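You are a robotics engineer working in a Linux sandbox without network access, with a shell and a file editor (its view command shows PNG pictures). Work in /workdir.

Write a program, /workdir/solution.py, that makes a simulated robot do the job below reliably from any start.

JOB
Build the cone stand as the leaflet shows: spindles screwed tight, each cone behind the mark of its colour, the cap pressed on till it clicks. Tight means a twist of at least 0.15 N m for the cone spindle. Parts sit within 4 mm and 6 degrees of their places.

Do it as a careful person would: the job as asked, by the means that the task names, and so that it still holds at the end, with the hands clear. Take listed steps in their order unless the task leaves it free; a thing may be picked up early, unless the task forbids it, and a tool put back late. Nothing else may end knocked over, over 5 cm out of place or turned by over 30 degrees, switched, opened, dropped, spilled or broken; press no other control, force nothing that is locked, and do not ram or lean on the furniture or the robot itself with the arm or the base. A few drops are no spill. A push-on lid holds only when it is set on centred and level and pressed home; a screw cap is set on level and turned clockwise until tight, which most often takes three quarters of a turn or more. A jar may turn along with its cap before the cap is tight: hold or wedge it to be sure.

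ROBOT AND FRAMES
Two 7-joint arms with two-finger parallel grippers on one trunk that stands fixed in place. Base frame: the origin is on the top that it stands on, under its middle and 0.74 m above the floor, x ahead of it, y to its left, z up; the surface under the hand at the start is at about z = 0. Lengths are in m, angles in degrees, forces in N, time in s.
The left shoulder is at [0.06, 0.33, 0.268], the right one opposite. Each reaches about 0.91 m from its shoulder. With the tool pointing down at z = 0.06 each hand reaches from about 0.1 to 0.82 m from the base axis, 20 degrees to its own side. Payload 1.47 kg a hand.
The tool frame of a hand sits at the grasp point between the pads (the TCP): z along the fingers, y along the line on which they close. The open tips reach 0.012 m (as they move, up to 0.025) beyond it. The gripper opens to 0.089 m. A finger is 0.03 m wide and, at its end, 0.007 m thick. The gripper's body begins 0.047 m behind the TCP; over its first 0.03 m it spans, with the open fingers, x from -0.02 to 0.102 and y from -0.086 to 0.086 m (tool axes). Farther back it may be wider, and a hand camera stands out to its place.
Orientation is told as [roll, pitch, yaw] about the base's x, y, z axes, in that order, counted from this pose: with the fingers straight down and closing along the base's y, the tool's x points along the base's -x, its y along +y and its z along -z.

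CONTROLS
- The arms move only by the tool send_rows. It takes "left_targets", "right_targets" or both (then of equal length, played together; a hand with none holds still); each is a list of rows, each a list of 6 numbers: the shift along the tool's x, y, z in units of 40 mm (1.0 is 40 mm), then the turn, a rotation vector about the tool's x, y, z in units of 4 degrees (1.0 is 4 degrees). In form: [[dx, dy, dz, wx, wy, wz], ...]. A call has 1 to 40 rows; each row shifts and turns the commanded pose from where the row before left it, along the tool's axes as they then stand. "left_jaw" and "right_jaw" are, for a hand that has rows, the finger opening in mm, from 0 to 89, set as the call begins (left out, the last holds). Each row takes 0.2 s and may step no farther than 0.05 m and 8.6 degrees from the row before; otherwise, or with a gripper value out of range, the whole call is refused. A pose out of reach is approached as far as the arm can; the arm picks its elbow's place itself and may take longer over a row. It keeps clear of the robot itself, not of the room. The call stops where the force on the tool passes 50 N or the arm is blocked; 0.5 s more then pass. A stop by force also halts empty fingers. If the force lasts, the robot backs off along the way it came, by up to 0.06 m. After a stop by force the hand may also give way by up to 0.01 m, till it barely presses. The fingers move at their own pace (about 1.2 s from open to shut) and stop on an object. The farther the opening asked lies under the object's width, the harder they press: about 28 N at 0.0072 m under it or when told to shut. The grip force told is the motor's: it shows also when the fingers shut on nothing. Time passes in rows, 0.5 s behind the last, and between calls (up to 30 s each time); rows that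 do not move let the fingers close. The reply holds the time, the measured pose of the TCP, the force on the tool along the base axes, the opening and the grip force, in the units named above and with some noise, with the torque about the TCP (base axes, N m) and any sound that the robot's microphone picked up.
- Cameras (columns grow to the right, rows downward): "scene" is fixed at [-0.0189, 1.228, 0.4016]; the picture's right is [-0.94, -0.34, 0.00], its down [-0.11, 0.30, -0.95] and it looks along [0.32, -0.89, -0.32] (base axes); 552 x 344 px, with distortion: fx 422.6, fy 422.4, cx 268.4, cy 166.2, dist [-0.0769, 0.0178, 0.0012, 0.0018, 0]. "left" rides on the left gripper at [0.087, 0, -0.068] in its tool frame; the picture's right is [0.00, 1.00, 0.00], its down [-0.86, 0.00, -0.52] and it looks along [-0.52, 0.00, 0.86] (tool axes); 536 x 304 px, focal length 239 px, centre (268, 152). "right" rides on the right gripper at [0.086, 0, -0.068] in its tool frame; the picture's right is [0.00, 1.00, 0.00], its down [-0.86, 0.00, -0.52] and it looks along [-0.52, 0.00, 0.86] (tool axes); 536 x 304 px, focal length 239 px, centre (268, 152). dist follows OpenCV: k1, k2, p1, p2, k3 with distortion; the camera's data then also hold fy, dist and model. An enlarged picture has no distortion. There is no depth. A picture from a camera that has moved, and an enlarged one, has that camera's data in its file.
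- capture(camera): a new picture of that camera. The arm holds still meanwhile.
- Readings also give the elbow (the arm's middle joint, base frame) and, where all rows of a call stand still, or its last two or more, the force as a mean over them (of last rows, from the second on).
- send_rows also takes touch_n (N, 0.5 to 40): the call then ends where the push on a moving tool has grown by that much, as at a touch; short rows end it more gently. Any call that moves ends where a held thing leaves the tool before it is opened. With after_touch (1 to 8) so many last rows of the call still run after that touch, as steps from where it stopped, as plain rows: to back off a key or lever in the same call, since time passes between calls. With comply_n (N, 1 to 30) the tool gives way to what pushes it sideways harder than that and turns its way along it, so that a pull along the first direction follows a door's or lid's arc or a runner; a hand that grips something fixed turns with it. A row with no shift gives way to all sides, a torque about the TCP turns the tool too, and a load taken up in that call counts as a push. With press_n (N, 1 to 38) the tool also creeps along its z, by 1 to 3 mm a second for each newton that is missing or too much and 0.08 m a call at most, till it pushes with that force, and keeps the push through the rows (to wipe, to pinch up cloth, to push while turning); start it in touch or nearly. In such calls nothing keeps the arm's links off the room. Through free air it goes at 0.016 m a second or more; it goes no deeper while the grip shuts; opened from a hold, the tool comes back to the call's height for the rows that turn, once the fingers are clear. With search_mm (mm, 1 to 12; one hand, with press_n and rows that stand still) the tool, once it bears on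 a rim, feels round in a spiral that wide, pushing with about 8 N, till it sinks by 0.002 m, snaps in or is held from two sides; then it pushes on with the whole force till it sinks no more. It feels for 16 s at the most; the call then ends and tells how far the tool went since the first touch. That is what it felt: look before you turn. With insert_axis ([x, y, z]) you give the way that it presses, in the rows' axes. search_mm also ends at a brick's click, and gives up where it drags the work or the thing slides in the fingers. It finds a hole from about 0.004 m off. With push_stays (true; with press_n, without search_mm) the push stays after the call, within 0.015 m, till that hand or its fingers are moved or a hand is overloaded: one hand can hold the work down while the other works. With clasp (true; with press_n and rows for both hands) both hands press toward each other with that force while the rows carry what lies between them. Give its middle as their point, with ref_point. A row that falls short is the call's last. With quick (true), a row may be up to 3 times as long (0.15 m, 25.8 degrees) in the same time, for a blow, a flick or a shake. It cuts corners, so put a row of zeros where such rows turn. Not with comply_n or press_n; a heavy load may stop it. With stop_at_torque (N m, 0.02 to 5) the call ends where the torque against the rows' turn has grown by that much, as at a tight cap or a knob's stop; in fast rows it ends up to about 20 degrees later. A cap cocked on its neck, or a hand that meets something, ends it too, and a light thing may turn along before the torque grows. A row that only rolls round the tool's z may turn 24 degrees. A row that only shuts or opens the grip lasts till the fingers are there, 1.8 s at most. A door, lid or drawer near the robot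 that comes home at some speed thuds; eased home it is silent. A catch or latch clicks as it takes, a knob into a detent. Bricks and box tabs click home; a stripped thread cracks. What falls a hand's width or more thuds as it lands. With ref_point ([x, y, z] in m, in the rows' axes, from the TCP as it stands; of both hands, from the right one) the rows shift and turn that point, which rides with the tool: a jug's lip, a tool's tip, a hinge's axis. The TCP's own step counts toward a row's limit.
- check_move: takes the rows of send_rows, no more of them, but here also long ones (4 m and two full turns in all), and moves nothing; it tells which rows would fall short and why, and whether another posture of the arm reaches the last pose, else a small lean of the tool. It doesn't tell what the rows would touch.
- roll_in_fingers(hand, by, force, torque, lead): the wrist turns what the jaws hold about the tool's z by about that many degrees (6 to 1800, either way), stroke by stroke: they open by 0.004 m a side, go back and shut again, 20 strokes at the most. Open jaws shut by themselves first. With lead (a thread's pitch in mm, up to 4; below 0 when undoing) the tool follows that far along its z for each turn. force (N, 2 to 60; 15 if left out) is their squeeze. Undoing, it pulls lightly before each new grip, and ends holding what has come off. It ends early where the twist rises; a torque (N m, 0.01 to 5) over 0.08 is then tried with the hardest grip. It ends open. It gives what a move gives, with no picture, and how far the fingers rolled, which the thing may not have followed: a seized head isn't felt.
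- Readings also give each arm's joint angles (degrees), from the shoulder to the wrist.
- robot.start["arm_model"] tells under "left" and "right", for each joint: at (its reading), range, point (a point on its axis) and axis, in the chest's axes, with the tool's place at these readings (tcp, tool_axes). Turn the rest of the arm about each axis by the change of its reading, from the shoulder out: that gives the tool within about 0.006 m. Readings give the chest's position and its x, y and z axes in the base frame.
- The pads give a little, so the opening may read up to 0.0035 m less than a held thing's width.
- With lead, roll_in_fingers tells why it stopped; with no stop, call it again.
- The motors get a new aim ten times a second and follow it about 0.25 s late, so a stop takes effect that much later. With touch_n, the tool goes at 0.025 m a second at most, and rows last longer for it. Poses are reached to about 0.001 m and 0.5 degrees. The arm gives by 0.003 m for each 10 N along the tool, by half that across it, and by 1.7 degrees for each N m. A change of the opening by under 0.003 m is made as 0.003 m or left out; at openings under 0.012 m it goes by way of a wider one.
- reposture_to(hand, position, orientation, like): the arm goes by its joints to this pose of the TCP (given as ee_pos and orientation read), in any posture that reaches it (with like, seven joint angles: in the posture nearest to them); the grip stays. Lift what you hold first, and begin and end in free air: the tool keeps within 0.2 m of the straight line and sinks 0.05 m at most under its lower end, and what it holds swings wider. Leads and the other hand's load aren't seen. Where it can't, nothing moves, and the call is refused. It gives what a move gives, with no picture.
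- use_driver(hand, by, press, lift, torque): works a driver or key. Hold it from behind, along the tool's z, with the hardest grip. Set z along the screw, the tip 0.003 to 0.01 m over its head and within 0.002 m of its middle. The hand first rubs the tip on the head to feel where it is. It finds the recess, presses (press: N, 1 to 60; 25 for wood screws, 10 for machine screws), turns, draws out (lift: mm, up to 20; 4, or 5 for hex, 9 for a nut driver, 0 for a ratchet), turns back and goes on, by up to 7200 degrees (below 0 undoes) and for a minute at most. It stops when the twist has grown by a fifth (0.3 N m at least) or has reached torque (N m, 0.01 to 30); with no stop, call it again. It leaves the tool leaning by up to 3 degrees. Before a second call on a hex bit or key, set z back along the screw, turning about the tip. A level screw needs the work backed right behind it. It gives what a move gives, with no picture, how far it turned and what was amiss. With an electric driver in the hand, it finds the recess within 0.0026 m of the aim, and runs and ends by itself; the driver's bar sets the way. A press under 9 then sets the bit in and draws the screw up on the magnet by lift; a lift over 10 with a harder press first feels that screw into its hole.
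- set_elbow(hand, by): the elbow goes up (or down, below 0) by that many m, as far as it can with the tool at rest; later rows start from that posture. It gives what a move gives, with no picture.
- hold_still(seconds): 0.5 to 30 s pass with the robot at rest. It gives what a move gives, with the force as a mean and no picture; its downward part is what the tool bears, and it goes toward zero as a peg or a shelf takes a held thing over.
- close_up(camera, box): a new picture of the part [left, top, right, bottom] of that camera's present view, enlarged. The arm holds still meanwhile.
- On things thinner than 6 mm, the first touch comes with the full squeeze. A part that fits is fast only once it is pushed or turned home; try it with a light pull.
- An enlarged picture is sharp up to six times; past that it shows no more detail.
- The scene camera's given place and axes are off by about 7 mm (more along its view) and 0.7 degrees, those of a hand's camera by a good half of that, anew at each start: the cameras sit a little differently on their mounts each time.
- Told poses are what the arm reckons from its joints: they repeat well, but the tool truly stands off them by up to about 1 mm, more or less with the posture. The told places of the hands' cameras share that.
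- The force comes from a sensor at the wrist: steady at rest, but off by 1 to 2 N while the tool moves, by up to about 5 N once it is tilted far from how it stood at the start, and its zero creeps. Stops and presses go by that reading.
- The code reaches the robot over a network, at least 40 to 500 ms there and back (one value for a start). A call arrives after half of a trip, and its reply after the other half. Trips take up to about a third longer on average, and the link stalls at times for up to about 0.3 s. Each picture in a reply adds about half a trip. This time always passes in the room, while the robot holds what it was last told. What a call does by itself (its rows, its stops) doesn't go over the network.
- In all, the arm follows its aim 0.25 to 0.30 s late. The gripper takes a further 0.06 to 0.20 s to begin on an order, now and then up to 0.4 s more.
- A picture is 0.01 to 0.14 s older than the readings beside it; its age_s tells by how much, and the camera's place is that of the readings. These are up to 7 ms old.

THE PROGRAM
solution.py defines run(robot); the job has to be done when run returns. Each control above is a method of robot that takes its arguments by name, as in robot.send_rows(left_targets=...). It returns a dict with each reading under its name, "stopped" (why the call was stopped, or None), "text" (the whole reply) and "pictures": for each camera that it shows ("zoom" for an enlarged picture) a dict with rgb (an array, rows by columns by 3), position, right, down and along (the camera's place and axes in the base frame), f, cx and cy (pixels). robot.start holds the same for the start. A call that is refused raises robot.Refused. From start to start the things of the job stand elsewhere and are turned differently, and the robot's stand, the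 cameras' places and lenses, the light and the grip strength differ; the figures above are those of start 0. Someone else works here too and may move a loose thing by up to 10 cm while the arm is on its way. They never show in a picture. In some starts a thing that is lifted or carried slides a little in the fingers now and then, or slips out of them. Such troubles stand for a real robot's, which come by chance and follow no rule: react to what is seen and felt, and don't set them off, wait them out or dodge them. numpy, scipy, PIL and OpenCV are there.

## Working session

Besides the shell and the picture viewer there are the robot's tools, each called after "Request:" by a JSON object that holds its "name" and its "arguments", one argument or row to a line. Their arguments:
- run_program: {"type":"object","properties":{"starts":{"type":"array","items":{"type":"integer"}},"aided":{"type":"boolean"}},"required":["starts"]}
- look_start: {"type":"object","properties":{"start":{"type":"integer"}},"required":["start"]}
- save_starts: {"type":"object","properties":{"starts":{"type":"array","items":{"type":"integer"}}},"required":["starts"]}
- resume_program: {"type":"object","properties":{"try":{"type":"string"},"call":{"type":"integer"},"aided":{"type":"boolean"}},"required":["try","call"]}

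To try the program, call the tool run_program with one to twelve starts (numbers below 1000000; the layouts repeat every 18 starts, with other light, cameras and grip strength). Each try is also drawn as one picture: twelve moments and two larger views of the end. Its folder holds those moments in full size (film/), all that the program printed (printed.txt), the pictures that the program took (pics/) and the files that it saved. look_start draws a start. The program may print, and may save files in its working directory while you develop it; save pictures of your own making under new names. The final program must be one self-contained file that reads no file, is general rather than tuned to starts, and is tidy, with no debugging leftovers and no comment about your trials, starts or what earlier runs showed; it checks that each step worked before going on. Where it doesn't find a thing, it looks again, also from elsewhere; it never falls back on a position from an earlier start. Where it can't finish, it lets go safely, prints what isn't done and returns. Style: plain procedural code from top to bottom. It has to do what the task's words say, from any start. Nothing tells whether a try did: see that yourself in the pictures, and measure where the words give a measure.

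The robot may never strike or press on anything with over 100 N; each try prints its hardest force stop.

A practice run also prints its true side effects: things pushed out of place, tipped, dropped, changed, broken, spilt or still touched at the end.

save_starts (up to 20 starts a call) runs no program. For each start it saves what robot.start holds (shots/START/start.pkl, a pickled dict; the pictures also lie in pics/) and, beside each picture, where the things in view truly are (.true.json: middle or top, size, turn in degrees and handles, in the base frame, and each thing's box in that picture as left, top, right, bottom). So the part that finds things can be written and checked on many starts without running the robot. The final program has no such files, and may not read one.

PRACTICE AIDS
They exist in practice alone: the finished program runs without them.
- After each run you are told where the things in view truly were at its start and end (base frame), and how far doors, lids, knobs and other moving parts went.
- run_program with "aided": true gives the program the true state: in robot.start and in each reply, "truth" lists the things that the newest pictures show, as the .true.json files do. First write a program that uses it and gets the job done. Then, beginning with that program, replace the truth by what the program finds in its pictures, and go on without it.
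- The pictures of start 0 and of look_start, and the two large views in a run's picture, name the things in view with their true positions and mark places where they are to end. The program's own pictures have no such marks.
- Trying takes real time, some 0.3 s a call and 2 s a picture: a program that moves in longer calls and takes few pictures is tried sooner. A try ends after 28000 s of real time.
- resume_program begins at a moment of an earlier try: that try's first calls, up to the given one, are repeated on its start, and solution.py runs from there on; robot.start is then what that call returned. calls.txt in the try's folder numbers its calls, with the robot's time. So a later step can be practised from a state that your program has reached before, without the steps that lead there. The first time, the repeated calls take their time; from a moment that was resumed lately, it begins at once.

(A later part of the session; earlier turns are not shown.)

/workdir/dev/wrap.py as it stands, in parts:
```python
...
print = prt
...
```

```bash
cd /workdir && cat src/70_handle.py src/60_plan.py
```

```text
# ---------------------------------------------------------------- taking and setting down

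# Ever wider searches for a held thing: how far it may have sunk, its spread about that, and the span to try.
SLIDES = ((0, [0.0007, 0.0002, 0.0004, 0.2, 0.6, 0.2], [0.001, 0, 0, 0, 0, 0]),
          (0, [0.003, 0.0003, 0.003, 0.7, 4, 0.5], [0.006, 0, 0.006, 0, 6, 0]),
          (0, [0.008, 0.0005, 0.010, 1.5, 12, 1], [0.012, 0, 0.018, 0, 20, 0]),
          (0.025, [0.008, 0.0005, 0.010, 1.5, 12, 1], [0.012, 0, 0.018, 0, 20, 0]))


def look_at(hand, thing, span):
    """Measures a resting thing anew. If it is not where it was, it counts as lost."""
    before = thing.pose
    sighting = match_resting(thing, take(hand, features(thing)), span)
    if sighting.shown < 20:
        thing.pose = before
    elif sighting.support < 0.4:
        thing.pose, thing.lost = before, True
        raise Failed("the %s is not where it was" % thing.kind)


def pick(thing, pickup):
    """Takes hold of the thing, looking at it again on the way down, and lifts it clear."""
    hand, planned = state.main, middle(thing)
    state.tried.append(thing.pose @ pickup.grasp)
    travel(hand, thing.pose @ pickup.grasp @ shift(z=-BACK_OFF), pickup.angles)
    set_jaw(hand, pickup.opening)
    if notice_changes(take(hand)):
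        raise Failed("something has been moved")
    look_at(hand, thing, 0.012)
    if norm(middle(thing) - planned) > 0.005:
        state.tried.pop()
        raise Failed("the %s has shifted" % thing.kind)
    if not can_move(hand, thing.pose @ pickup.grasp):
        raise Failed("the arm cannot come at the %s that way" % thing.kind)

    state.retreats[hand] = tcp(hand)
    for back, step in ((0.045, 0.005), (0, 0.003)):
        goal = thing.pose @ pickup.grasp @ shift(z=-back)
        if not creep(hand, goal, step):
            raise Failed("the fingers met something on the way to the %s" % thing.kind)
        seen = thing.pose
        look_at(hand, thing, 0.004)
        if not back and apart(seen, thing.pose) > 0.002:
            move(hand, thing.pose @ pickup.grasp, 0.002, touch_n=5)
    set_jaw(hand, 0)
    if abs(gap(hand) - pickup.width) > 0.006:
        set_jaw(hand, pickup.opening)
        thing.lost = True
        raise Failed("the fingers did not close on the %s" % thing.kind)

    # The pads centre the thing and square it up, all but its pitch between them.
    pads = shift(z=finger_tip(gap(hand)) - 0.008)
    off = inv(thing.pose @ pickup.grasp @ pads) @ tcp(hand) @ pads
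    grasp = pickup.grasp @ pads @ shift(off[0, 3], 0, off[2, 3]) @ turn(y=rotation_vector(off)[1]) @ inv(pads)
    state.loads[hand] = SimpleNamespace(**{**vars(pickup), "grasp": grasp, "cost": 0},
                                        thing=thing, rested=thing.pose, tries=0)
    taken, state.retreats[hand] = tcp(hand), None
    if move(hand, raised(taken, 0.04), 0.005, touch_n=15)["stopped"]:
        move(hand, taken, 0.003, touch_n=15)
        let_go(hand)
        thing.lost = True
        raise Failed("the %s does not come up freely" % thing.kind)
    state.tried.pop()


def measure_load(hand):
    """Finds how the held thing sits between the fingers now. Tells whether it could be made out."""
    load = state.loads[hand]
    thing, before = load.thing, load.thing.pose
    pads = tcp(hand) @ shift(z=finger_tip(gap(hand)) - 0.008)
    view, best = take(hand, features(thing), 0.015), None
    for sunk, spread, span in SLIDES[:4 if thing.kind.endswith("pole") else 3]:
        thing.pose = raised(before, -sunk)
        sighting = match(thing, view, pads, spread, span)
        if not best or sighting.support > best.support + 0.07:
            best = sighting
        if best.support > 0.9:
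            break
    thing.pose = best.pose if best.support > 0.45 else before
    load.grasp = inv(thing.pose) @ tcp(hand)
    return best.support > 0.45


def lower(hand, by, push=3):
    """Goes down, slowly at the end, till it has come that far or pushes with that force. Tells which."""
    start = state.aims[hand]
    slow = raised(start, -max(0, by - 0.011))
    poses = line_of(start, slow, 0.003)[1:] + line_of(slow, raised(start, -by), 0.001)[1:]
    return bool(send(hand, poses, touch_n=push)["stopped"])


def let_go(hand):
    load, state.loads[hand] = state.loads[hand], None
    set_jaw(hand, load.opening)
    state.retreats[hand] = tcp(hand) @ shift(z=-BACK_OFF)


def retreat(hand):
    """Draws the hand back from where it worked. A held thing that will not come along is let go."""
    load, pose = state.loads[hand], state.retreats[hand]
    if pose is None:
        return
    if load and move(hand, pose, 0.003, touch_n=6)["stopped"]:
        load.thing.lost = True
        let_go(hand)
    pose, state.retreats[hand] = state.retreats[hand], None
    move_freely(hand, pose, step=0.015)


def set_down(hand, plan):
    """Sets the held thing on a bare place of the table."""
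    load = state.loads[hand]
    thing = load.thing
    state.tried.append(plan.goal @ load.grasp)
    travel(hand, raised(plan.goal @ load.grasp, plan.rise), plan.angles)
    state.retreats[hand] = tcp(hand)
    measure_load(hand)
    if not move(hand, raised(plan.goal @ load.grasp, 0.008), 0.004, touch_n=4)["stopped"]:
        if not lower(hand, 0.011, 2):
            lower(hand, 0.011, 2)
    thing.pose = shift(*(thing.pose - plan.goal)[:2, 3]) @ plan.goal
    thing.detours += 1
    state.tried.pop()
    let_go(hand)
    if plan.tips:
        thing.lost = True
        move(hand, shift(*-0.022 * tcp(hand)[:2, 2]) @ state.aims[hand], 0.002, touch_n=8)
        state.retreats[hand] = tcp(hand) @ shift(z=-BACK_OFF)
    retreat(hand)
    if thing.lost:
        find_again(thing)
    else:
        look_at(hand, thing, 0.012)


def carry(thing, plan):
    pick(thing, plan.pickup)
    set_down(state.main, plan)


def shove(thing, plan):
    """Pushes the thing along the table with the shut fingers, and finds it again."""
    hand, planned = state.main, thing.pose
    state.tried.append(plan.start)
    travel(hand, plan.start @ shift(z=-BACK_OFF), plan.angles)
    set_jaw(hand, 0)
    look_at(hand, thing, 0.012)
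    state.retreats[hand] = tcp(hand)
    start, end = (shift(*(thing.pose - planned)[:3, 3]) @ pose for pose in (plan.start, plan.end))
    if apart(start, plan.start) > 0.005 or move(hand, start, 0.004, touch_n=5)["stopped"]:
        raise Failed("the fingers cannot get behind the %s" % thing.kind)
    move(hand, end, 0.004, touch_n=6)
    thing.pose, thing.lost = shift(*(tcp(hand) - start)[:2, 3]) @ thing.pose, True
    thing.detours += 1
    state.retreats[hand] = shift(*(start - end)[:3, 3] / 10) @ tcp(hand) @ shift(z=-BACK_OFF)
    retreat(hand)
    find_again(thing)


def put_aside(hand):
    """Frees the hand: what it holds goes to an open place or, failing that, back to where it was taken."""
    load = state.loads[hand]
    if load:
        back = SimpleNamespace(goal=load.rested, rise=0.04, angles=None, tips=False)
        set_down(hand, plan_detour(load.thing, [load], load.rested) or back)


# ---------------------------------------------------------------- choosing grasps

TILTS = (0, 10, 20, 30, 37, 45, 55, 65, 75, 90, 105, 120, 135, 143, 150, 160, 170, 180)
DEPTHS = (0.011, 0.008, 0.0055, 0.003, 0.001, -0.001)


def hold(frame, width, rank, depths=DEPTHS, margins=(0.008, 0.004), tilt=180, roll=50, may_fit=False):
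    """A place for the fingers on a thing.

    It tells how far their tips may go past it, the room to leave at each side, how far they may be tilted
    and close off level, and whether the thing can go straight to its place when held there.
    """
    return SimpleNamespace(frame=frame @ DOWN, width=width / 1000, rank=rank, depths=depths, margins=margins,
                           tilt=tilt, roll=roll, may_fit=may_fit)


def holds_round(width, heights, spin, may_fit=True):
    """Holds across a thing's axis, at these heights (in mm) and all round it."""
    return [hold(shift(z=height / 1000) @ turn(z=angle), width, rank, roll=25 if spin < 90 else 50, may_fit=may_fit)
            for rank, height in enumerate(heights) for angle in range(0, 360, spin)]


def grip(width, upright, tumbled=(), spin=20, slant=45):
    """A thing's holds when it is upright and when it has tumbled, and how far the hand may slant at it."""
    return SimpleNamespace(upright=holds_round(width, upright, spin), tumbled=holds_round(width, tumbled, spin),
                           spin=spin, slant=slant)


GRIPS = {"dish": grip(24, [10], [10], slant=25),
         "spindle": grip(22, [73], [45, 62, 28, 10]),
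         "red cone": grip(52, [132], [95, 120, 70]),
         "yellow cone": grip(52, [132], [95, 120, 70]),
         "lower pole": grip(16, [126, 138], [100, 75, 125, 50, 25, 140, 10], spin=90),
         "upper pole": grip(16, [120], [95, 70, 120, 50], spin=90),
         "bar": grip(24, [13], spin=180, slant=25),
         "cap": grip(25, [13])}
GRIPS["dish"].tumbled += [
    hold(turn(z=angle) @ shift(0, 0.0565, 0.009) @ turn(x=-30) @ turn(z=spin), 3, 3, [0.005], tilt=20)
    for angle in range(0, 360, 20) for spin in (0, 180)]
GRIPS["bar"].tumbled += [
    hold(shift(x / 1000, 0, 0.008) @ turn(x=side) @ turn(z=spin) @ shift(z=(across if side % 180 else 16) / 2000),
         16 if side % 180 else across, abs(x) / 30, [0.007], [0.004])
    for x, across in ((0, 24), (32, 12), (-32, 12), (58, 12), (-58, 12))
    for side in range(0, 360, 90) for spin in (0, 180)]
GRIPS["cap"].tumbled += holds_round(25, [9, 6, 12], 20, may_fit=False) + [
    hold(shift(z=0.009) @ turn(x=side), 18, 5, roll=25) for side in (90, -90)]
# Attitudes from which a part that has tumbled drops into a rest nearer to upright.
TIPPED = {"dish": [turn(y=11)], "bar": [turn(x=45), turn(x=-45)], "cap": [turn(y=25), turn(y=112)]}
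BACK_OFF = 0.085


def padded_hand(opening):
    spheres = hand_balls(opening).copy()
    spheres[spheres[:, 3] > 0.01, 3] += 0.004
    return spheres


def hand_room(pose, opening, width, room, own):
    """The least room round the hand at a grasp or a release, and on its ways there and away."""
    opened, back = padded_hand(opening), pose @ shift(z=-BACK_OFF)
    least = min(clearance(moved_balls(pose, opened), room + own), clearance(moved_balls(pose, hand_balls(width)), room))
    for way, obstacles in (((pose, back), room + own), ((back, raised(back, 0.2), 0.02), room),
                           ((pose, raised(pose, 0.2)), room)):
        if least > 0:
            least = min(least, clearance(moved_balls(line_of(*way), opened), obstacles))
    return least


def may_swing(hand, found, things):
    """Tells whether all is clear wherever the elbow goes. A tightly folded arm swings it aside by itself."""
    swung = found[(np.abs(found[:, [2, 4]]).max(1) < 90) & (found[:, 1] < 0)][::3]
    return not len(swung) or clearance(arm_balls(hand, swung), things) > 0.005


def stance(hand, pose, hover, things):
    """How awkward the arm is at the pose, and its joint angles at the hover before it; None if it cannot.

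    A pose like one at which something has gone wrong counts as more awkward.
    """
    found = postures(hand, pose)
    if not len(found):
        return None
    cost = awkwardness(found) + np.abs(found[:, 6]) / 200
    body = moved_balls(pose, HAND_BODY[HAND_BODY[:, 2] > -0.16])
    room = things + solids([TABLE, MAST, state.arms[other(hand)].column] + state.bulges)
    for k in np.argsort(cost)[:24:3]:
        links = arm_balls(hand, found[k])
        if clearance(links, room) < 0.015 or ball_clearance(body, links[:12]) < 0.005:
            continue
        if found[k, 3] > 170 and not may_swing(hand, found, things):
            return None
        ways = [posture(hand, away, found[k]) for away in (hover, pose @ shift(z=-BACK_OFF))]
        if all(way is not None and np.abs(way - found[k]).max() < 60
               and clearance(arm_balls(hand, way), room) > 0.012 for way in ways):
            setbacks = sum(is_like(tried, pose, 0.02, angle) for tried in state.tried for angle in (15, 50, 181))
            return SimpleNamespace(cost=cost[k] + setbacks, angles=ways[0])
    return None


def surroundings(thing):
    """The other things, the same with the robot's fixed parts, and all of that with the table."""
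    things = solids([t for t in standing_things() if t is not thing])
    return things, things + solids(fixtures()), things + solids(fixtures() + [TABLE])


def crowding(pose, opening, others):
    return 3 * max(0, 1 - clearance(moved_balls(pose, padded_hand(opening)), others) / 0.012)


def grasps_by(thing, holds, steepest):
    """The ways to take the thing by these holds with the hand no more slanted than that."""
    things, others, room = surroundings(thing)
    own, found = solids([thing]), []
    for place, tilt in itertools.product(holds, {*TILTS, *np.negative(TILTS[:-1])}):
        frame = place.frame @ turn(y=tilt)
        world = thing.pose @ frame
        slant, roll = lean(world @ DOWN), np.degrees(np.arcsin(min(abs(world[2, 1]), 1)))
        if slant > steepest + 0.5 or abs(tilt) > place.tilt or roll > place.roll:
            continue
        for margin, depth in itertools.product(place.margins, place.depths):
            if depth * abs(np.sin(np.radians(tilt))) + 0.012 * abs(np.cos(np.radians(tilt))) < 0.0028:
                continue
            grasp, opening = frame @ shift(z=depth - finger_tip(place.width)), place.width + 2 * margin
            pose = thing.pose @ grasp
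            if hand_room(pose, opening, place.width, room, own) < 0.0012:
                continue
            cost = slant / 30 + roll / 10 + place.rank * 0.4 + (margin < 0.008) + crowding(pose, opening, others)
            arm = stance(state.main, pose, pose @ shift(z=-BACK_OFF), things)
            if arm:
                found.append(SimpleNamespace(grasp=grasp, width=place.width, opening=opening, tilt=tilt,
                                             angles=arm.angles, cost=cost + arm.cost, may_fit=place.may_fit))
            break
    return found


def pickups(thing):
    """Every way to take hold of the thing where it is, the best first."""
    spec = GRIPS[thing.kind]
    found = grasps_by(thing, spec.upright, spec.slant + lean(thing.pose)) if lean(thing.pose) < 30 else []
    if lean(thing.pose) >= 30 or (all(pickup.cost > 5 for pickup in found) and not is_on_table(thing)):
        found += grasps_by(thing, spec.tumbled, 56)
    return sorted(found, key=lambda pickup: pickup.cost)


def is_on_table(thing):
    """Tells whether the thing rests on the table and leans on nothing."""
    return (abs(apply(thing.pose, corners(thing))[:, 2].min()) < 0.002
            and any(abs(lean(thing.pose) - lean(attitude)) < 4 for attitude in RESTS[thing.kind]))


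def best_transfer(thing, choices, goals, rise):
    """The best of the pickups with which the thing can be set down at one of the goal poses, or None."""
    things, others, room = surroundings(thing)
    best, known = None, {}
    for pickup, goal in itertools.product(choices, goals):
        if best and pickup.cost >= best.cost:
            break
        if lean(goal) > 10 and thing.kind != "bar":
            goal = goal @ turn(z=-heading(pickup.grasp[:, 2]))
        pose = goal @ pickup.grasp
        key = (pickup.opening, *(pose[:3].ravel() * 2000).round())
        if key not in known:
            known[key] = None
            if lean(pose @ DOWN) < 70 and hand_room(pose, pickup.opening, pickup.width, room, []) > 0.0012:
                known[key] = stance(state.main, pose, raised(pose, rise), things)
        if known[key]:
            cost = pickup.cost + known[key].cost + crowding(pose, pickup.opening, others) + lean(pose @ DOWN) / 60
            if not best or cost < best.cost:
                best = SimpleNamespace(pickup=pickup, goal=goal, rise=rise, angles=known[key].angles, cost=cost)
    return best


def spot_costs(thing, spots):
    """For places on the table: how poor each is, the room round it, and how far it lies beyond the kit's area."""
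    others = surroundings(thing)[1]
    room = np.array([min(clearance(np.array([[*spot, 0.01, 0]]), others, 0.12) + 0.04,
                         clearance(np.array([[*spot, 0.15, 0]]), others, 0.16)) for spot in spots])
    radius = norm(spots - state.arms[state.main].shoulder[:2], axis=1)
    beyond = beyond_kit(spots)
    return (0.16 - room + np.maximum(np.abs(radius - 0.37) - 0.07, 0) + 3 * np.maximum(beyond, 0)) / 0.03, room, beyond


def open_spots(thing):
    """Bare places on the table among the kit's parts, those with most room and in easy reach first."""
    low, high = state.area.min_bound, state.area.max_bound
    spots = np.mgrid[low[0]:high[0]:0.02, low[1]:high[1]:0.02].reshape(2, -1).T
    cost, room, beyond = spot_costs(thing, spots)
    chosen = []
    for k in np.argsort(cost + norm(spots - middle(thing)[:2], axis=1) / 0.2):
        if room[k] > 0.08 and beyond[k] < 0 and all(norm(spots[k] - spot) > 0.07 for spot in chosen):
            chosen.append(spots[k])
    return chosen[:6]


def righting_cost(thing, pose):
    """How much trouble is left till the thing, set down at this pose, stands upright."""
    further = 6 * (lean(pose) > 140)
    if thing.kind == "bar":
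        return 4 + further
    things, others, _ = surroundings(thing)
    grasp = shift(*middle(new_thing(thing.kind, pose))[:2], 0.03) @ turn(z=heading(pose[:, 2])) @ DOWN @ turn(y=30)
    arm = stance(state.main, grasp, grasp @ shift(z=-BACK_OFF), things)
    return further + (arm.cost + 3 * crowding(grasp, 0.04, others) + 3 if arm else 20)


def plan_rollover(bar, choices):
    """A bar on its back is tipped onto its side on the emptied rack, where the hand has room to lean; or None."""
    goals = [raised(rack.pose, top(rack)) @ turn(z=yaw) @ on_table("bar", turn(x=angle))
             for rack in all_of("rack") for yaw in (0, 180) for angle in (128, -128)]
    plan = part_at("upper pole", 0) and best_transfer(bar, choices, goals, 0.04)
    if plan:
        plan.tips = True
    return plan


def plan_detour(thing, choices, rested):
    """A transfer to an open place from which the thing is easier to take, upright if that can be; or None."""
    if thing.kind == "bar" and lean(rested) > 140:
        return plan_rollover(thing, choices)
    plans, others = [], surroundings(thing)[1]
    for rank, spot in enumerate(open_spots(thing)):
        for attitude, tips in [(a, False) for a in RESTS[thing.kind]] + [(a, True) for a in TIPPED.get(thing.kind, [])]:
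            if lean(attitude) > lean(rested) + 30 or (tips and lean(attitude) > max(lean(rested) - 10, 20)):
                continue
            goals = [shift(*spot) @ turn(z=yaw) @ on_table(thing.kind, attitude) for yaw in range(0, 360, 20)]
            goals = [goal for goal in goals if clearance(body_balls(thing, goal), others) > 0.015]
            delay = 4 * (lean(rested) > 30 and abs(lean(attitude) - lean(rested)) < 20 and thing.kind in TIPPED)
            ways = [(0, goals)] if lean(attitude) < 50 else [(righting_cost(thing, goal), [goal]) for goal in goals]
            for later, some in sorted(ways, key=lambda way: way[0])[:8]:
                plan = best_transfer(thing, [c for c in choices if not (tips and c.may_fit)], some, 0.04)
                if plan:
                    plan.cost, plan.tips = max(plan.cost, later + delay) + 0.2 * later + 0.3 * rank, tips
                    plans.append(plan)
        if plans and rank > 1:
            break
    return min(plans, key=lambda plan: plan.cost, default=None)


def shoving_pose(thing, along, attitude, height):
    """The pose, in this attitude, with the shut fingertips this high and just behind the thing."""
    spheres, own = hand_balls(0), solids([thing])
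    turned = moved_balls(attitude, spheres)
    tip = apply(attitude, [0, 0, finger_tip(0)])
    pose = shift(*(middle(thing) - tip)[:2], height - (turned[:, 2] - turned[:, 3]).min()) @ attitude
    while clearance(moved_balls(pose, spheres), own) < 0.004:
        pose = shift(*-0.003 * along) @ pose
    return pose


def taking_cost(thing, pose):
    """How hard it would be to take the thing if it lay at this pose."""
    before, thing.pose = thing.pose, pose
    costs = [pickup.cost for pickup in pickups(thing)]
    thing.pose = before
    return min(costs + [10])


def lanes(thing):
    """Free ways for the thing along the table, as (cost, direction, length), the best first."""
    others, body = surroundings(thing)[1], body_balls(thing, thing.pose)
    squeeze = min(clearance(body, others), 0.003) - 0.003
    is_lying, found = 30 < lean(thing.pose) < 150, []
    for swing, length in itertools.product(range(0, 360, 30), (0.04, 0.06, 0.08, 0.1, 0.12)):
        direction = heading(thing.pose[:, 2 if is_lying else 0]) + swing
        way = length * turn(z=direction)[:3, 0]
        if clearance(moved_balls(line_of(np.eye(4), shift(*way)), body), others) > squeeze:
            cost = spot_costs(thing, (middle(thing) + way)[None, :2])[0][0]
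            found.append((cost + length / 0.1 + 2 * is_lying * (swing % 180 > 0), direction, length))
    return sorted(found)[:10]


def shove_along(thing, direction, length):
    """The easiest way to push the thing that far with the shut fingers; or None."""
    things, _, room = surroundings(thing)
    along, plans = turn(z=direction)[:3, 0], []
    for yaw, tilt, roll, height in itertools.product((0, 180, 90, 270), (0, 20, -20, 35, -35), (0, 20, -20, 30, -30),
                                                     (0.004, 0.015)):
        cost = np.hypot(tilt, roll) / 40 + (yaw % 180 > 0) + (height > 0.01) / 2
        if height > top(thing) - 0.007 or any(plan.cost < cost for plan in plans):
            continue
        start = shoving_pose(thing, along, turn(z=direction + yaw) @ DOWN @ turn(y=tilt) @ turn(x=roll), height)
        end = shift(*(length + 0.004) * along) @ start
        if all(hand_room(pose, 0, 0, room, []) > 0.002 for pose in line_of(start, end, 0.03)):
            arms = [stance(state.main, pose, pose @ shift(z=-BACK_OFF), things) for pose in (start, end)]
            if all(arms):
                plans.append(SimpleNamespace(start=start, end=end, angles=arms[0].angles,
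                                             cost=cost + max(arm.cost for arm in arms)))
    return min(plans, key=lambda plan: plan.cost, default=None)


def plan_shove(thing):
    """The best straight push that brings a hemmed-in thing to where it can be taken; or None."""
    best = None
    for cost, direction, length in lanes(thing):
        plan = (not best or cost < best.cost) and shove_along(thing, direction, length)
        if plan:
            plan.cost += cost + taking_cost(thing, shift(*(plan.end - plan.start)[:3, 3]) @ thing.pose) / 2
            best = min(best or plan, plan, key=lambda option: option.cost)
    return best
```

```bash
cd /workdir && awk '/drop upper pole/{f=1} f' runs/032_start3011/log.txt | sed -E 's/ +/ /g; s/\[ /[/g; s/ \]/]/g' | awk '/REFUSED/{g=1} g' | grep -v "close_up\|capture" | head -120 | cut -c1-190
```

```text
#457 reposture_to {'like': [52, -6, -47, 115, -11, 127, 48]} REFUSED the robot refused: it found no way there; nothing moved
#458 t787 repost l {like: [78, 20, -80, 117, -6, 115, 43]} p[300.9 369.9 257.7] F[1.4, -0.1, -0.7] M[-0.12, 0.05, -0.01] g16.1 q[77 19 -79 118 -6 115 44] 
#459 t788 repost l {like: [52, -6, -47, 115, -11, 127, 48]} p[276.3 358.9 321.2] F[1.4, -0.4, -0.9] M[-0.08, 0.07, -0.06] g16.1 q[50 -6 -45 115 -11 127 48] 
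#460 t790 repost l {like: [32, -4, -32, 115, -3, 129, 18]} p[267. 340.8 320.5] F[1.8, -0.2, -0.6] M[-0.08, 0.08, -0.06] g16.1 q[32 -4 -31 115 -2 129 18] 
#461 t792 repost l {like: [-8, -10, -1, 119, -9, 125, -10]} p[245.7 399.8 323.1] F[1.6, 0.2, -0.8] M[-0.09, 0.11, -0.01] g16.1 q[-8 -10 -1 119 -9 125 -10] 
#462 t792 send_r l {targets: 1} p[245.9 399.7 323.1] F[1.5, 0.3, -0.9] M[-0.1, 0.11, 0.0] g16.1 q[-8 -10 -1 119 -9 125 -10] 
 match o71 v115 upper pole sup 0.88 n 91 share 0.42 d [-0. -0. -0.1] [-0. 0.4 -0.] at [225.3 399.9 213.4]
 match o72 v115 upper pole sup 0.89 n 89 share 0.41 d [-1.6 -0.1 -0.2] [-0.1 2.2 -0.] at [227.6 399.9 214.6]
 match o73 v115 upper pole sup 0.98 n 91 share 0.42 d [-3.6 -0.1 4.] [-0. 4.6 -0.] at [227.2 400. 213.7]
 match o74 v116 lower pole sup 0.00 n 0 share 0.00 d [0. 0. 0.] [0. 0. 0.] at [224.8 399.9 18.]
PRINT Trouble: the upper pole has slid between the fingers, or its place has shifted.
 match o75 v117 upper pole sup 0.98 n 91 share 0.42 d [-0. -0. 0.] [-0. 0. -0.] at [227.2 400. 213.8]
#466 t795 repost l {like: [-35, -14, -2, 124, 8, 125, 9]} p[218.6 405.1 320.6] F[2.5, 0.3, -1.2] M[-0.05, 0.25, -0.19] g16.1 q[-34 -14 -3 124 8 125 9] 
#467 t796 repost l {like: [-67, -18, 2, 131, 26, 122, 27]} p[225.1 426.7 320.8] F[2.8, 0.4, -1.3] M[-0.06, 0.24, -0.34] g16.1 q[-64 -18 0 131 26 122 28] 
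#468 t797 send_r l {targets: 1} p[225.2 426.7 320.7] F[3.1, 0.5, -1.2] M[-0.05, 0.26, -0.37] g16.1 q[-64 -18 0 130 25 122 28] 
 match o76 v118 upper pole sup 0.87 n 91 share 0.42 d [0.2 0. 0.1] [-0. -0.1 0.] at [224.6 399.6 212.9]
 match o77 v118 upper pole sup 0.88 n 90 share 0.42 d [0.7 0.1 0.2] [-0. -0.7 -0.] at [224.5 398.7 212.5]
 match o78 v118 upper pole sup 0.91 n 90 share 0.42 d [-1.6 0.1 0.3] [0.1 1.9 0.1] at [224.6 402. 214.]
 match o79 v118 upper pole sup 0.51 n 97 share 0.44 d [-8.1 0.4 -2.7] [-0.2 6.1 -0.6] at [224.1 411.1 195.8]
 match o80 v119 lower pole sup 0.00 n 0 share 0.00 d [0. 0. 0.] [0. 0. 0.] at [224.8 399.9 18.]
#471 t799 send_r l {targets: 1} p[225.2 426.6 320.7] F[2.7, 0.5, -1.2] M[-0.05, 0.23, -0.31] g16.1 q[-64 -18 0 130 25 122 28] 
#472 t800 hold_s l {seconds: 0.5} p[225.2 426.6 320.7] F[2.9, 0.5, -1.2] M[-0.05, 0.25, -0.34] g16.1 q[-64 -18 0 130 25 122 28] 
#473 t803 send_r l {targets: 8, touch_n: 5} p[225.3 426.5 280.4] F[3.0, 0.2, -0.8] M[0.02, 0.26, -0.35] g16.1 q[-64 -17 0 136 24 115 25] 
#474 t804 send_r l {targets: 3} p[225.2 426.2 282.1] F[2.9, 0.5, -1.0] M[-0.03, 0.25, -0.35] g16.1 q[-64 -17 0 135 25 116 25] 
#475 t807 send_r l {targets: 12, touch_n: 3} p[224.9 426.5 269.4] F[3.1, 0.5, -1.1] M[-0.02, 0.26, -0.36] g16.1 q[-64 -16 0 137 24 114 24] 
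 rim [0.2 -0.1] sunk 6.5 [3.1 0.5 -1.1]
#476 t809 send_r l {targets: 17, touch_n: 4} p[225. 427.3 260.2] F[2.8, 1.3, -2.0] M[0.17, 0.26, -0.33] g16.1 q[-63 -15 0 138 24 112 24] STOP stopped in row 6 (left hand): the force on the t
#477 t810 hold_s l {seconds: 0.5} p[224.8 427.7 261.] F[2.9, 1.5, -1.8] M[0.23, 0.26, -0.35] g16.1 q[-63 -15 0 137 24 112 24] 
#478 t811 send_r l {targets: 1} p[225.1 427.9 262.5] F[2.9, 1.4, -2.1] M[0.27, 0.25, -0.34] g16.1 q[-63 -15 0 137 24 112 24] 
#479 t812 send_r l {targets: 13, touch_n: 4} p[225.1 428.7 258.9] F[3.0, 1.3, 0.2] M[0.12, 0.24, -0.32] g16.1 q[-63 -14 0 137 24 112 24] STOP stopped in row 4 (left hand): the force on the t
#480 t813 hold_s l {seconds: 0.5} p[225. 428.6 258.9] F[2.9, 1.2, 0.2] M[0.19, 0.23, -0.3] g16.1 q[-63 -14 0 137 24 112 24] 
#481 t814 send_r l {targets: 1} p[224.6 427.6 259.6] F[3.0, 1.5, -2.0] M[0.3, 0.24, -0.33] g16.1 q[-63 -15 0 137 24 112 24] 
#482 t815 send_r l {targets: 12, touch_n: 4} p[224.8 428.5 258.8] F[3.2, 1.3, 0.4] M[0.18, 0.26, -0.35] g16.1 q[-63 -14 -1 137 24 112 24] STOP stopped in row 2 (left hand): the force on the 
 match o81 v120 upper pole sup 0.82 n 68 share 0.32 d [0.2 0. -0.] [0. 0.1 -0.] at [224.3 401.4 150.9]
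 match o82 v120 upper pole sup 0.84 n 67 share 0.31 d [-0.5 0. -1.1] [0.1 -0.7 -0.1] at [224.2 400.7 152.3]
 match o83 v120 upper pole sup 0.79 n 67 share 0.31 d [-5. -0.1 -0.8] [0.2 3.7 0.3] at [224.5 405.8 155.1]
 match o84 v120 upper pole sup 0.58 n 84 share 0.39 d [-6.9 0.2 -7.4] [0.3 -3.2 -0.2] at [223.7 397.1 136.7]
#484 t817 hold_s l {seconds: 0.5} p[224.8 428.5 258.7] F[3.3, 1.4, -0.1] M[0.17, 0.28, -0.36] g16.1 q[-63 -14 -1 137 24 112 24] 
#485 t818 send_r l {targets: 1} p[224.7 428.6 259.1] F[3.2, 1.1, -2.2] M[0.21, 0.29, -0.36] g16.1 q[-63 -15 -1 137 24 112 24] 
#486 t819 send_r l {targets: 12, touch_n: 4} p[225.5 428.2 258.5] F[3.0, 1.2, 0.1] M[0.16, 0.26, -0.35] g16.1 q[-63 -14 -1 137 24 112 24] STOP stopped in row 3 (left hand): the force on the 
#487 t820 hold_s l {seconds: 0.5} p[224.8 428.4 258.4] F[3.3, 1.2, 0.1] M[0.16, 0.25, -0.37] g16.1 q[-63 -14 -1 137 24 112 24] 
#488 t821 send_r l {targets: 1} p[224.8 428.5 258.7] F[3.1, 1.0, -2.4] M[0.22, 0.25, -0.36] g16.1 q[-63 -15 -1 137 24 112 24] 
#489 t822 send_r l {targets: 12, touch_n: 4} p[224.1 428.9 258.5] F[3.1, 1.2, 0.2] M[0.12, 0.24, -0.34] g16.1 q[-63 -14 -1 137 24 112 24] STOP stopped in row 3 (left hand): the force on the 
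#490 t823 hold_s l {seconds: 0.5} p[224.1 428.9 258.5] F[3.1, 1.2, -0.2] M[0.12, 0.25, -0.36] g16.1 q[-63 -14 -1 137 24 112 24] 
#491 t824 send_r l {targets: 1} p[224.1 429. 258.9] F[3.2, 1.0, -2.2] M[0.18, 0.27, -0.39] g16.1 q[-63 -14 -1 137 24 112 24] 
#492 t825 send_r l {targets: 12, touch_n: 4} p[224.8 428.7 258.4] F[2.9, 1.3, 0.4] M[0.16, 0.25, -0.34] g16.1 q[-63 -14 -1 137 24 112 24] STOP stopped in row 3 (left hand): the force on the 
#493 t826 hold_s l {seconds: 0.5} p[224.7 428.8 258.3] F[2.9, 1.2, 0.1] M[0.15, 0.25, -0.35] g16.1 q[-63 -14 -1 137 24 112 24] 
#494 t827 send_r l {targets: 1} p[224.5 428.8 258.7] F[3.1, 1.2, -2.0] M[0.19, 0.29, -0.38] g16.1 q[-63 -14 -1 137 24 112 24] 
#495 t829 send_r l {targets: 13, touch_n: 4} p[224.7 429.3 258.1] F[3.0, 0.9, 0.1] M[0.13, 0.24, -0.34] g16.1 q[-63 -14 -1 137 24 112 24] STOP stopped in row 4 (left hand): the force on the 
#496 t830 hold_s l {seconds: 0.5} p[224.6 429.3 258.1] F[3.0, 0.9, -0.2] M[0.13, 0.24, -0.34] g16.1 q[-63 -14 -1 137 24 112 24] 
#497 t830 send_r l {targets: 1} p[223.6 429.3 258.8] F[3.2, 0.9, -2.2] M[0.17, 0.25, -0.36] g16.1 q[-63 -14 -1 137 24 112 24] 
#498 t832 send_r l {targets: 12, touch_n: 4} p[224. 429.8 257.9] F[3.2, 0.8, 0.2] M[0.1, 0.24, -0.36] g16.1 q[-63 -14 -1 137 24 112 23] STOP stopped in row 3 (left hand): the force on the to
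#499 t833 hold_s l {seconds: 0.5} p[223.9 429.8 257.9] F[3.0, 0.8, 0.0] M[0.13, 0.24, -0.36] g16.1 q[-63 -14 -1 137 24 112 23] 
#500 t834 send_r l {targets: 1} p[224.4 429. 258.5] F[2.8, 1.0, -2.2] M[0.18, 0.24, -0.34] g16.1 q[-63 -14 -1 137 24 112 24] 
PRINT Trouble: the upper pole jams above its place.
#501 t839 send_r l {targets: 21, touch_n: 6} p[223.6 426.8 320.9] F[3.1, 0.3, -1.1] M[-0.01, 0.26, -0.39] g16.1 q[-62 -18 -2 131 25 122 28] 
#502 t840 send_r l {targets: 1} p[223.7 426.8 320.6] F[2.9, 0.3, -0.9] M[0.0, 0.24, -0.37] g16.1 q[-62 -18 -2 131 25 122 28] 
 match o85 v121 upper pole sup 0.79 n 80 share 0.37 d [0.1 -0. 0.] [-0. 0.1 0.1] at [224. 400. 212.6]
 match o86 v121 upper pole sup 0.81 n 79 share 0.37 d [0.8 -0.1 0.8] [-0.2 1.2 0.1] at [224.2 401.5 211.3]
 match o87 v121 upper pole sup 0.82 n 80 share 0.37 d [-0.4 -0.1 0.7] [0. 1.1 0.2] at [224.1 400.9 212.5]
 match o88 v121 upper pole sup 0.45 n 97 share 0.44 d [-12.4 0. -0.4] [0.2 9.4 0.1] at [223.8 414.2 198.2]
#504 t842 repost l {like: [-24, -28, -2, 134, 4, 126, 4]} p[171.5 364.3 320.4] F[2.1, 0.2, -1.1] M[-0.05, 0.22, -0.12] g16.1 q[-24 -28 -2 134 4 125 4] 
#505 t844 repost l {like: [12, -37, 1, 140, -18, 125, -22]} p[161.2 382.6 320.5] F[0.9, -0.8, -0.6] M[-0.06, 0.01, -0.08] g16.1 q[11 -37 1 140 -18 125 -23] 
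#506 t845 repost l {like: [50, -45, 2, 151, -38, 120, -45]} p[224.8 372.4 321.1] F[0.6, -1.1, -0.2] M[-0.14, 0.01, 0.01] g16.1 q[51 -45 1 151 -38 120 -44] 
#507 t846 send_r l {targets: 1} p[224.7 372.6 321.3] F[0.6, -1.2, 0.2] M[-0.18, 0.02, 0.01] g16.1 q[51 -45 1 151 -38 120 -44] 
 match o89 v122 upper pole sup 0.94 n 80 share 0.37 d [-0.1 0. -0.] [0. 0.1 -0.] at [224.9 399.3 213.3]
 match o90 v123 lower pole sup 0.00 n 0 share 0.00 d [0. 0. 0.] [0. 0. 0.] at [224.8 399.9 18.]
#510 t848 send_r l {targets: 1} p[224.7 372.6 321.2] F[0.7, -1.2, 0.1] M[-0.17, 0.02, 0.02] g16.1 q[51 -45 1 151 -38 120 -44] 
#511 t849 hold_s l {seconds: 0.5} p[224.7 372.6 321.2] F[0.5, -1.1, 0.0] M[-0.17, 0.01, 0.0] g16.1 q[51 -45 1 151 -38 120 -44] 
#512 t851 send_r l {targets: 8, touch_n: 5} p[225. 373.2 280.8] F[0.5, -1.7, 0.0] M[-0.12, 0.01, -0.01] g16.1 q[51 -44 0 156 -37 115 -40] 
#513 t852 send_r l {targets: 3} p[224.8 373.2 282.5] F[0.5, -1.4, -0.2] M[-0.12, 0.02, 0.01] g16.1 q[51 -44 0 156 -37 115 -41] 
#514 t856 send_r l {targets: 13, touch_n: 3} p[224.7 373.3 269.5] F[0.5, -1.2, 0.1] M[-0.17, 0.0, -0.01] g16.1 q[50 -43 0 158 -37 113 -39] 
 rim [-0. 0.1] sunk 6.5 [0.5 -1.2 0.1]
#515 t859 send_r l {targets: 16, touch_n: 4} p[224.7 373. 245.8] F[0.3, -1.2, -0.1] M[-0.14, 0.0, -0.03] g16.1 q[50 -41 -1 160 -36 109 -37] 
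 seated upper pole [224.8 399.7 137.8] lean 0.1
#516 t861 send_r l {targets: 1, jaw: 32.0} p[224.7 373. 245.7] F[0.6, -1.1, 1.0] M[-0.09, 0.02, 0.01] g32.5 q[50 -41 -1 160 -36 109 -37] 
#517 t862 send_r l {targets: 6} p[224.5 299.7 288.1] F[0.7, -1.5, 1.3] M[-0.11, 0.05, 0.01] g32.5 q[52 -30 6 146 -29 115 -34] 
 match o91 v124 upper pole sup 0.22 n 124 share 0.68 d [0.1 1.3 -5.1] [0.7 0. 0.9] at [226. 399.8 134.9]
#519 t864 repost l {like: [15, -45, 3, 141, -15, 102, -16]} p[246.7 339.2 307.8] F[0.7, -0.7, 0.3] M[0.05, 0.09, -0.02] g32.5 q[15 -45 3 141 -15 102 -17] 
#520 t866 repost l {like: [-23, -61, 0, 136, 0, 90, 0]} p[261.9 416. 400.] F[0.9, -0.8, 0.0] M[0.09, 0.14, 0.04] g32.5 q[-23 -61 0 136 0 90 0] 
#521 t867 send_r l {targets: 1} p[262.3 416.1 400.2] F[1.4, -0.5, 0.2] M[0.05, 0.2, 0.04] g32.5 q[-23 -61 0 136 0 90 0] 
 match o92 v125 upper pole sup 0.18 n 198 share 0.86 d [0.3 0.3 -2.1] [-0.1 -0.2 -1.3] at [225.1 399.6 137.9]
#523 t869 repost l {like: [7, -53, 0, 134, 0, 85, 0]} p[317.5 298.2 400.1] F[1.2, -0.5, 0.0] M[0.05, 0.16, 0.01] g32.5 q[7 -53 0 134 0 85 0] 
#524 t870 send_r l {targets: 1} p[317.1 298.2 400.3] F[1.7, -0.4, 0.0] M[0.04, 0.23, 0.0] g32.5 q[7 -53 0 134 0 85 0] 
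 match o93 v126 upper pole sup 0.12 n 82 share 0.36 d [-1.2 0.6 0.3] [-1.3 0.7 -0.] at [225.4 401.1 140.3]
PRINT Trouble: the upper pole is not seen in its place.
 match o94 v127 upper pole sup 0.12 n 80 share 0.36 d [-0.4 0.5 -1.4] [-0.5 -0.2 0.3] at [225.2 400.2 138.6]
#527 t872 repost l {like: [-23, -61, 0, 136, 0, 90, 0]} p[261.9 415.8 399.9] F[1.1, -0.5, 0.4] M[0.05, 0.15, 0.04] g32.5 q[-23 -61 0 136 0 90 0] 
#528 t873 send_r l {targets: 1} p[261.9 415.9 399.8] F[1.0, -0.6, 0.1] M[0.07, 0.12, 0.04] g32.5 q[-23 -61 0 136 0 90 0] 
 match o95 v128 upper pole sup 0.17 n 201 share 0.86 d [0.5 0.3 0.3] [0.1 -0.2 -0.4] at [225.1 399.4 140.3]
#530 t874 repost l {like: [7, -53, 0, 134, 0, 85, 0]} p[317.2 298. 399.6] F[1.2, -0.3, 0.4] M[0.03, 0.18, 0.0] g32.5 q[7 -53 0 134 0 84 0] 
#531 t875 send_r l {targets: 1} p[317.1 298.3 400.1] F[1.1, -0.4, 0.2] M[0.04, 0.16, 0.01] g32.5 q[7 -53 0 134 0 84 0] 
 match o96 v129 upper pole sup 0.12 n 83 share 0.37 d [-0.4 0.4 -1.5] [-0.5 -0.1 0.1] at [225.2 400.3 138.5]
CHECKPOINT 532 before find upper pole real 1627
#533 t878 send_r l {targets: 1, jaw: 89.0} p[317.1 298.3 400.1] F[1.0, -0.3, 0.2] M[0.03, 0.14, 0.01] g88.9 q[7 -53 0 134 0 84 0] 
#534 t879 repost l {like: [-23, -29, 0, 118, 0, 91, 0]} p[355.7 456.9 386.8] F[1.2, -0.6, 0.6] M[0.06, 0.19, 0.0] g88.9 q[-23 -29 0 118 0 91 0] 
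#535 t880 send_r l {targets: 1} p[356. 456.1 386.9] F[1.4, -0.6, 0.2] M[0.06, 0.21, 0.01] g88.9 q[-23 -29 0 118 0 91 0] 
#537 t882 repost l {like: [-54, -40, 1, 125, 0, 95, 39]} p[216.6 542.3 386.7] F[1.3, -0.4, 0.0] M[0.04, 0.19, 0.0] g88.9 q[-53 -40 0 125 0 95 40] 
#538 t883 send_r l {targets: 1} p[216.9 542.3 386.8] F[1.2, -0.4, 0.0] M[0.03, 0.18, 0.01] g88.9 q[-53 -40 0 125 0 95 40] 
#540 t885 repost l {like: [-23, -40, 0, 125, 0, 95, 0]} p[303.1 433. 386.9] F[1.5, -0.6, 0.2] M[0.06, 0.22, 0.0] g88.9 q[-22 -40 0 125 0 95 0] 
#541 t886 repost l {like: [9, -40, -1, 125, -1, 95, -39]} p[322.6 295.5 386.8] F[1.3, -0.4, 0.2] M[0.03, 0.2, 0.0] g88.9 q[9 -40 -1 125 0 95 -39] 
#542 t887 send_r l {targets: 1} p[322.5 296. 386.8] F[1.2, -0.4, 0.2] M[0.03, 0.19, 0.0] g88.9 q[9 -40 -1 125 0 95 -39] 
#544 t889 repost l {like: [30, -65, 0, 134, 0, 110, -82]} p[171.7 267.6 386.2] F[1.3, -0.5, 0.0] M[0.06, 0.19, -0.01] g88.9 q[31 -65 0 134 -1 110 -82] 
#545 t890 send_r l {targets: 1} p[172.1 267.6 386.4] F[1.4, -0.6, 0.2] M[0.08, 0.21, 0.0] g88.9 q[31 -64 0 134 -1 110 -82] 
NOTE found candidates upper pole [224.8 399.8 20.] [([347.0, 313.0, 10.0], np.float64(0.73)), ([347.0, 313.0, 10.0], np.float64(0.73)), ([348.0, 313.0, 20.0], np.float64(0.6)), ([350.0, 325.
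#547 t916 repost l {like: [4, -19, 0, 126, 0, 73, 0]} p[442.2 308.3 288.1] F[1.1, -0.5, 0.6] M[0.04, 0.16, -0.01] g88.9 q[3 -19 0 126 0 73 0] 
#548 t917 send_r l {targets: 1} p[442.1 308.2 288.8] F[1.0, -0.5, 0.2] M[0.05, 0.15, 0.0] g88.9 q[3 -19 0 126 0 73 0] 
#550 t919 repost l {like: [-13, -29, 1, 134, 0, 75, 54]} p[384. 401.1 288.] F[1.2, -0.6, 0.1] M[0.08, 0.16, 0.0] g88.9 q[-13 -29 1 134 0 75 54] 
#551 t920 send_r l {targets: 1} p[384.2 401.2 288.2] F[1.3, -0.4, 0.0] M[0.04, 0.2, 0.01] g88.9 q[-13 -29 1 134 0 75 54] 
#553 t923 repost l {like: [20, -29, -1, 134, 0, 75, -54]} p[374.9 222.3 288.2] F[1.1, -0.1, 0.1] M[-0.02, 0.19, 0.0] g88.9 q[20 -28 -1 134 0 75 -54] 
#554 t924 send_r l {targets: 1} p[374.9 222.4 288.1] F[1.3, -0.3, 0.1] M[0.01, 0.2, 0.0] g88.9 q[20 -29 -1 134 0 75 -54] 
NOTE found middle [347.3 313.3 10.] lean 92 truth ([347.0, 313.0, 10.0], 76.0, 92)
NOTE found upper pole [367. 392.8 12.9] lean 92
PLAN pick upper pole left tilt -65 cost 5.6 at [367. 392.8 12.9] lean 92 [-28. -35. 57. 163. 3. 42. 96.]
#556 t940 repost l {like: [-18, -42, 42, 157, 0, 58, 92]} p[343.2 297.1 181.7] F[0.9, -0.9, 0.5] M[0.08, 0.09, 0.06] g88.9 q[-18 -42 42 157 0 58 91] 
#557 t941 send_r l {targets: 2} p[343.9 297.1 106.3] F[0.6, -0.8, 0.3] M[0.08, 0.06, 0.01] g88.9 q[-25 -32 52 163 -3 43 100] 
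#558 t943 send_r l {targets: 1, jaw: 32.0} p[343.8 297.2 106.2] F[0.6, -0.6, 0.2] M[0.05, 0.06, 0.01] g31.5 q[-25 -32 52 163 -3 42 100] 
 match o97 v138 upper pole sup 0.85 n 147 share 0.80 d [0.1 0.7 -0.] [0. -0. -0.3] at [367.6 393.4 12.9]
#562 t946 send_r l {targets: 9, touch_n: 5} p[347.9 315.1 70.8] F[0.6, -1.0, 0.3] M[0.09, 0.06, 0.03] g31.5 q[-35 -26 59 165 -9 33 105] 
 match o98 v139 upper pole sup 0.85 n 120 share 0.59 d [-0.2 -0.4 0.] [0. 0. -0.1] at [367.7 393. 12.9]
```

View /workdir/runs/032_start3011/film.png

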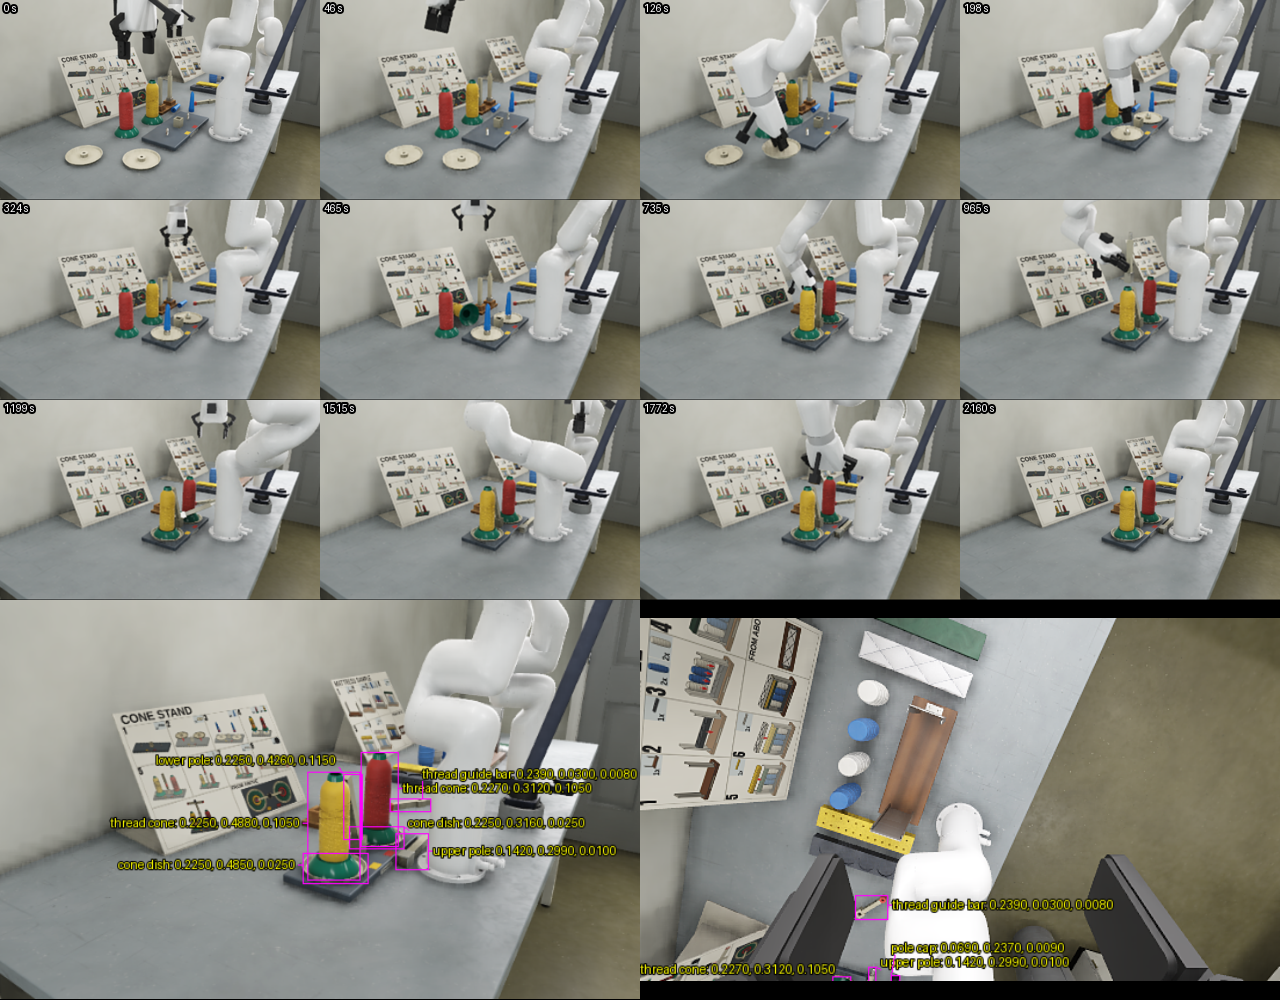

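```bash
cd /workdir && python3 - <<'E'
import glob,re,collections
res=collections.defaultdict(list)
for f in sorted(glob.glob('runs/03[02]_start*/log.txt')):
    L=open(f).read().splitlines()
    for i,l in enumerate(L):
        if l.strip().startswith('seated'):
            kind=' '.join(l.split('[')[0].split()[1:])
            j=i-1
            while not L[j].startswith('#'): j-=1
            k=j-1
            while not ('hold_s' in L[k]): k-=1
            F=lambda s: [float(x) for x in re.search(r'F\[([^\]]*)\]',s).group(1).split(',')]
            res[kind].append(('STOP' in L[j], round(F(L[j])[2]-F(L[k])[2],1), f.split('/')[1], L[j].split()[0]))
for k,v in res.items():
    print(k,len(v),'stopped',sum(a[0] for a in v),'not stopped:',[(a[1],a[2][-4:],a[3]) for a in v if not a[0]][:30])
E
```

```text
Traceback (most recent call last):
  File "<stdin>", line 11, in <module>
IndexError: list index out of range
```

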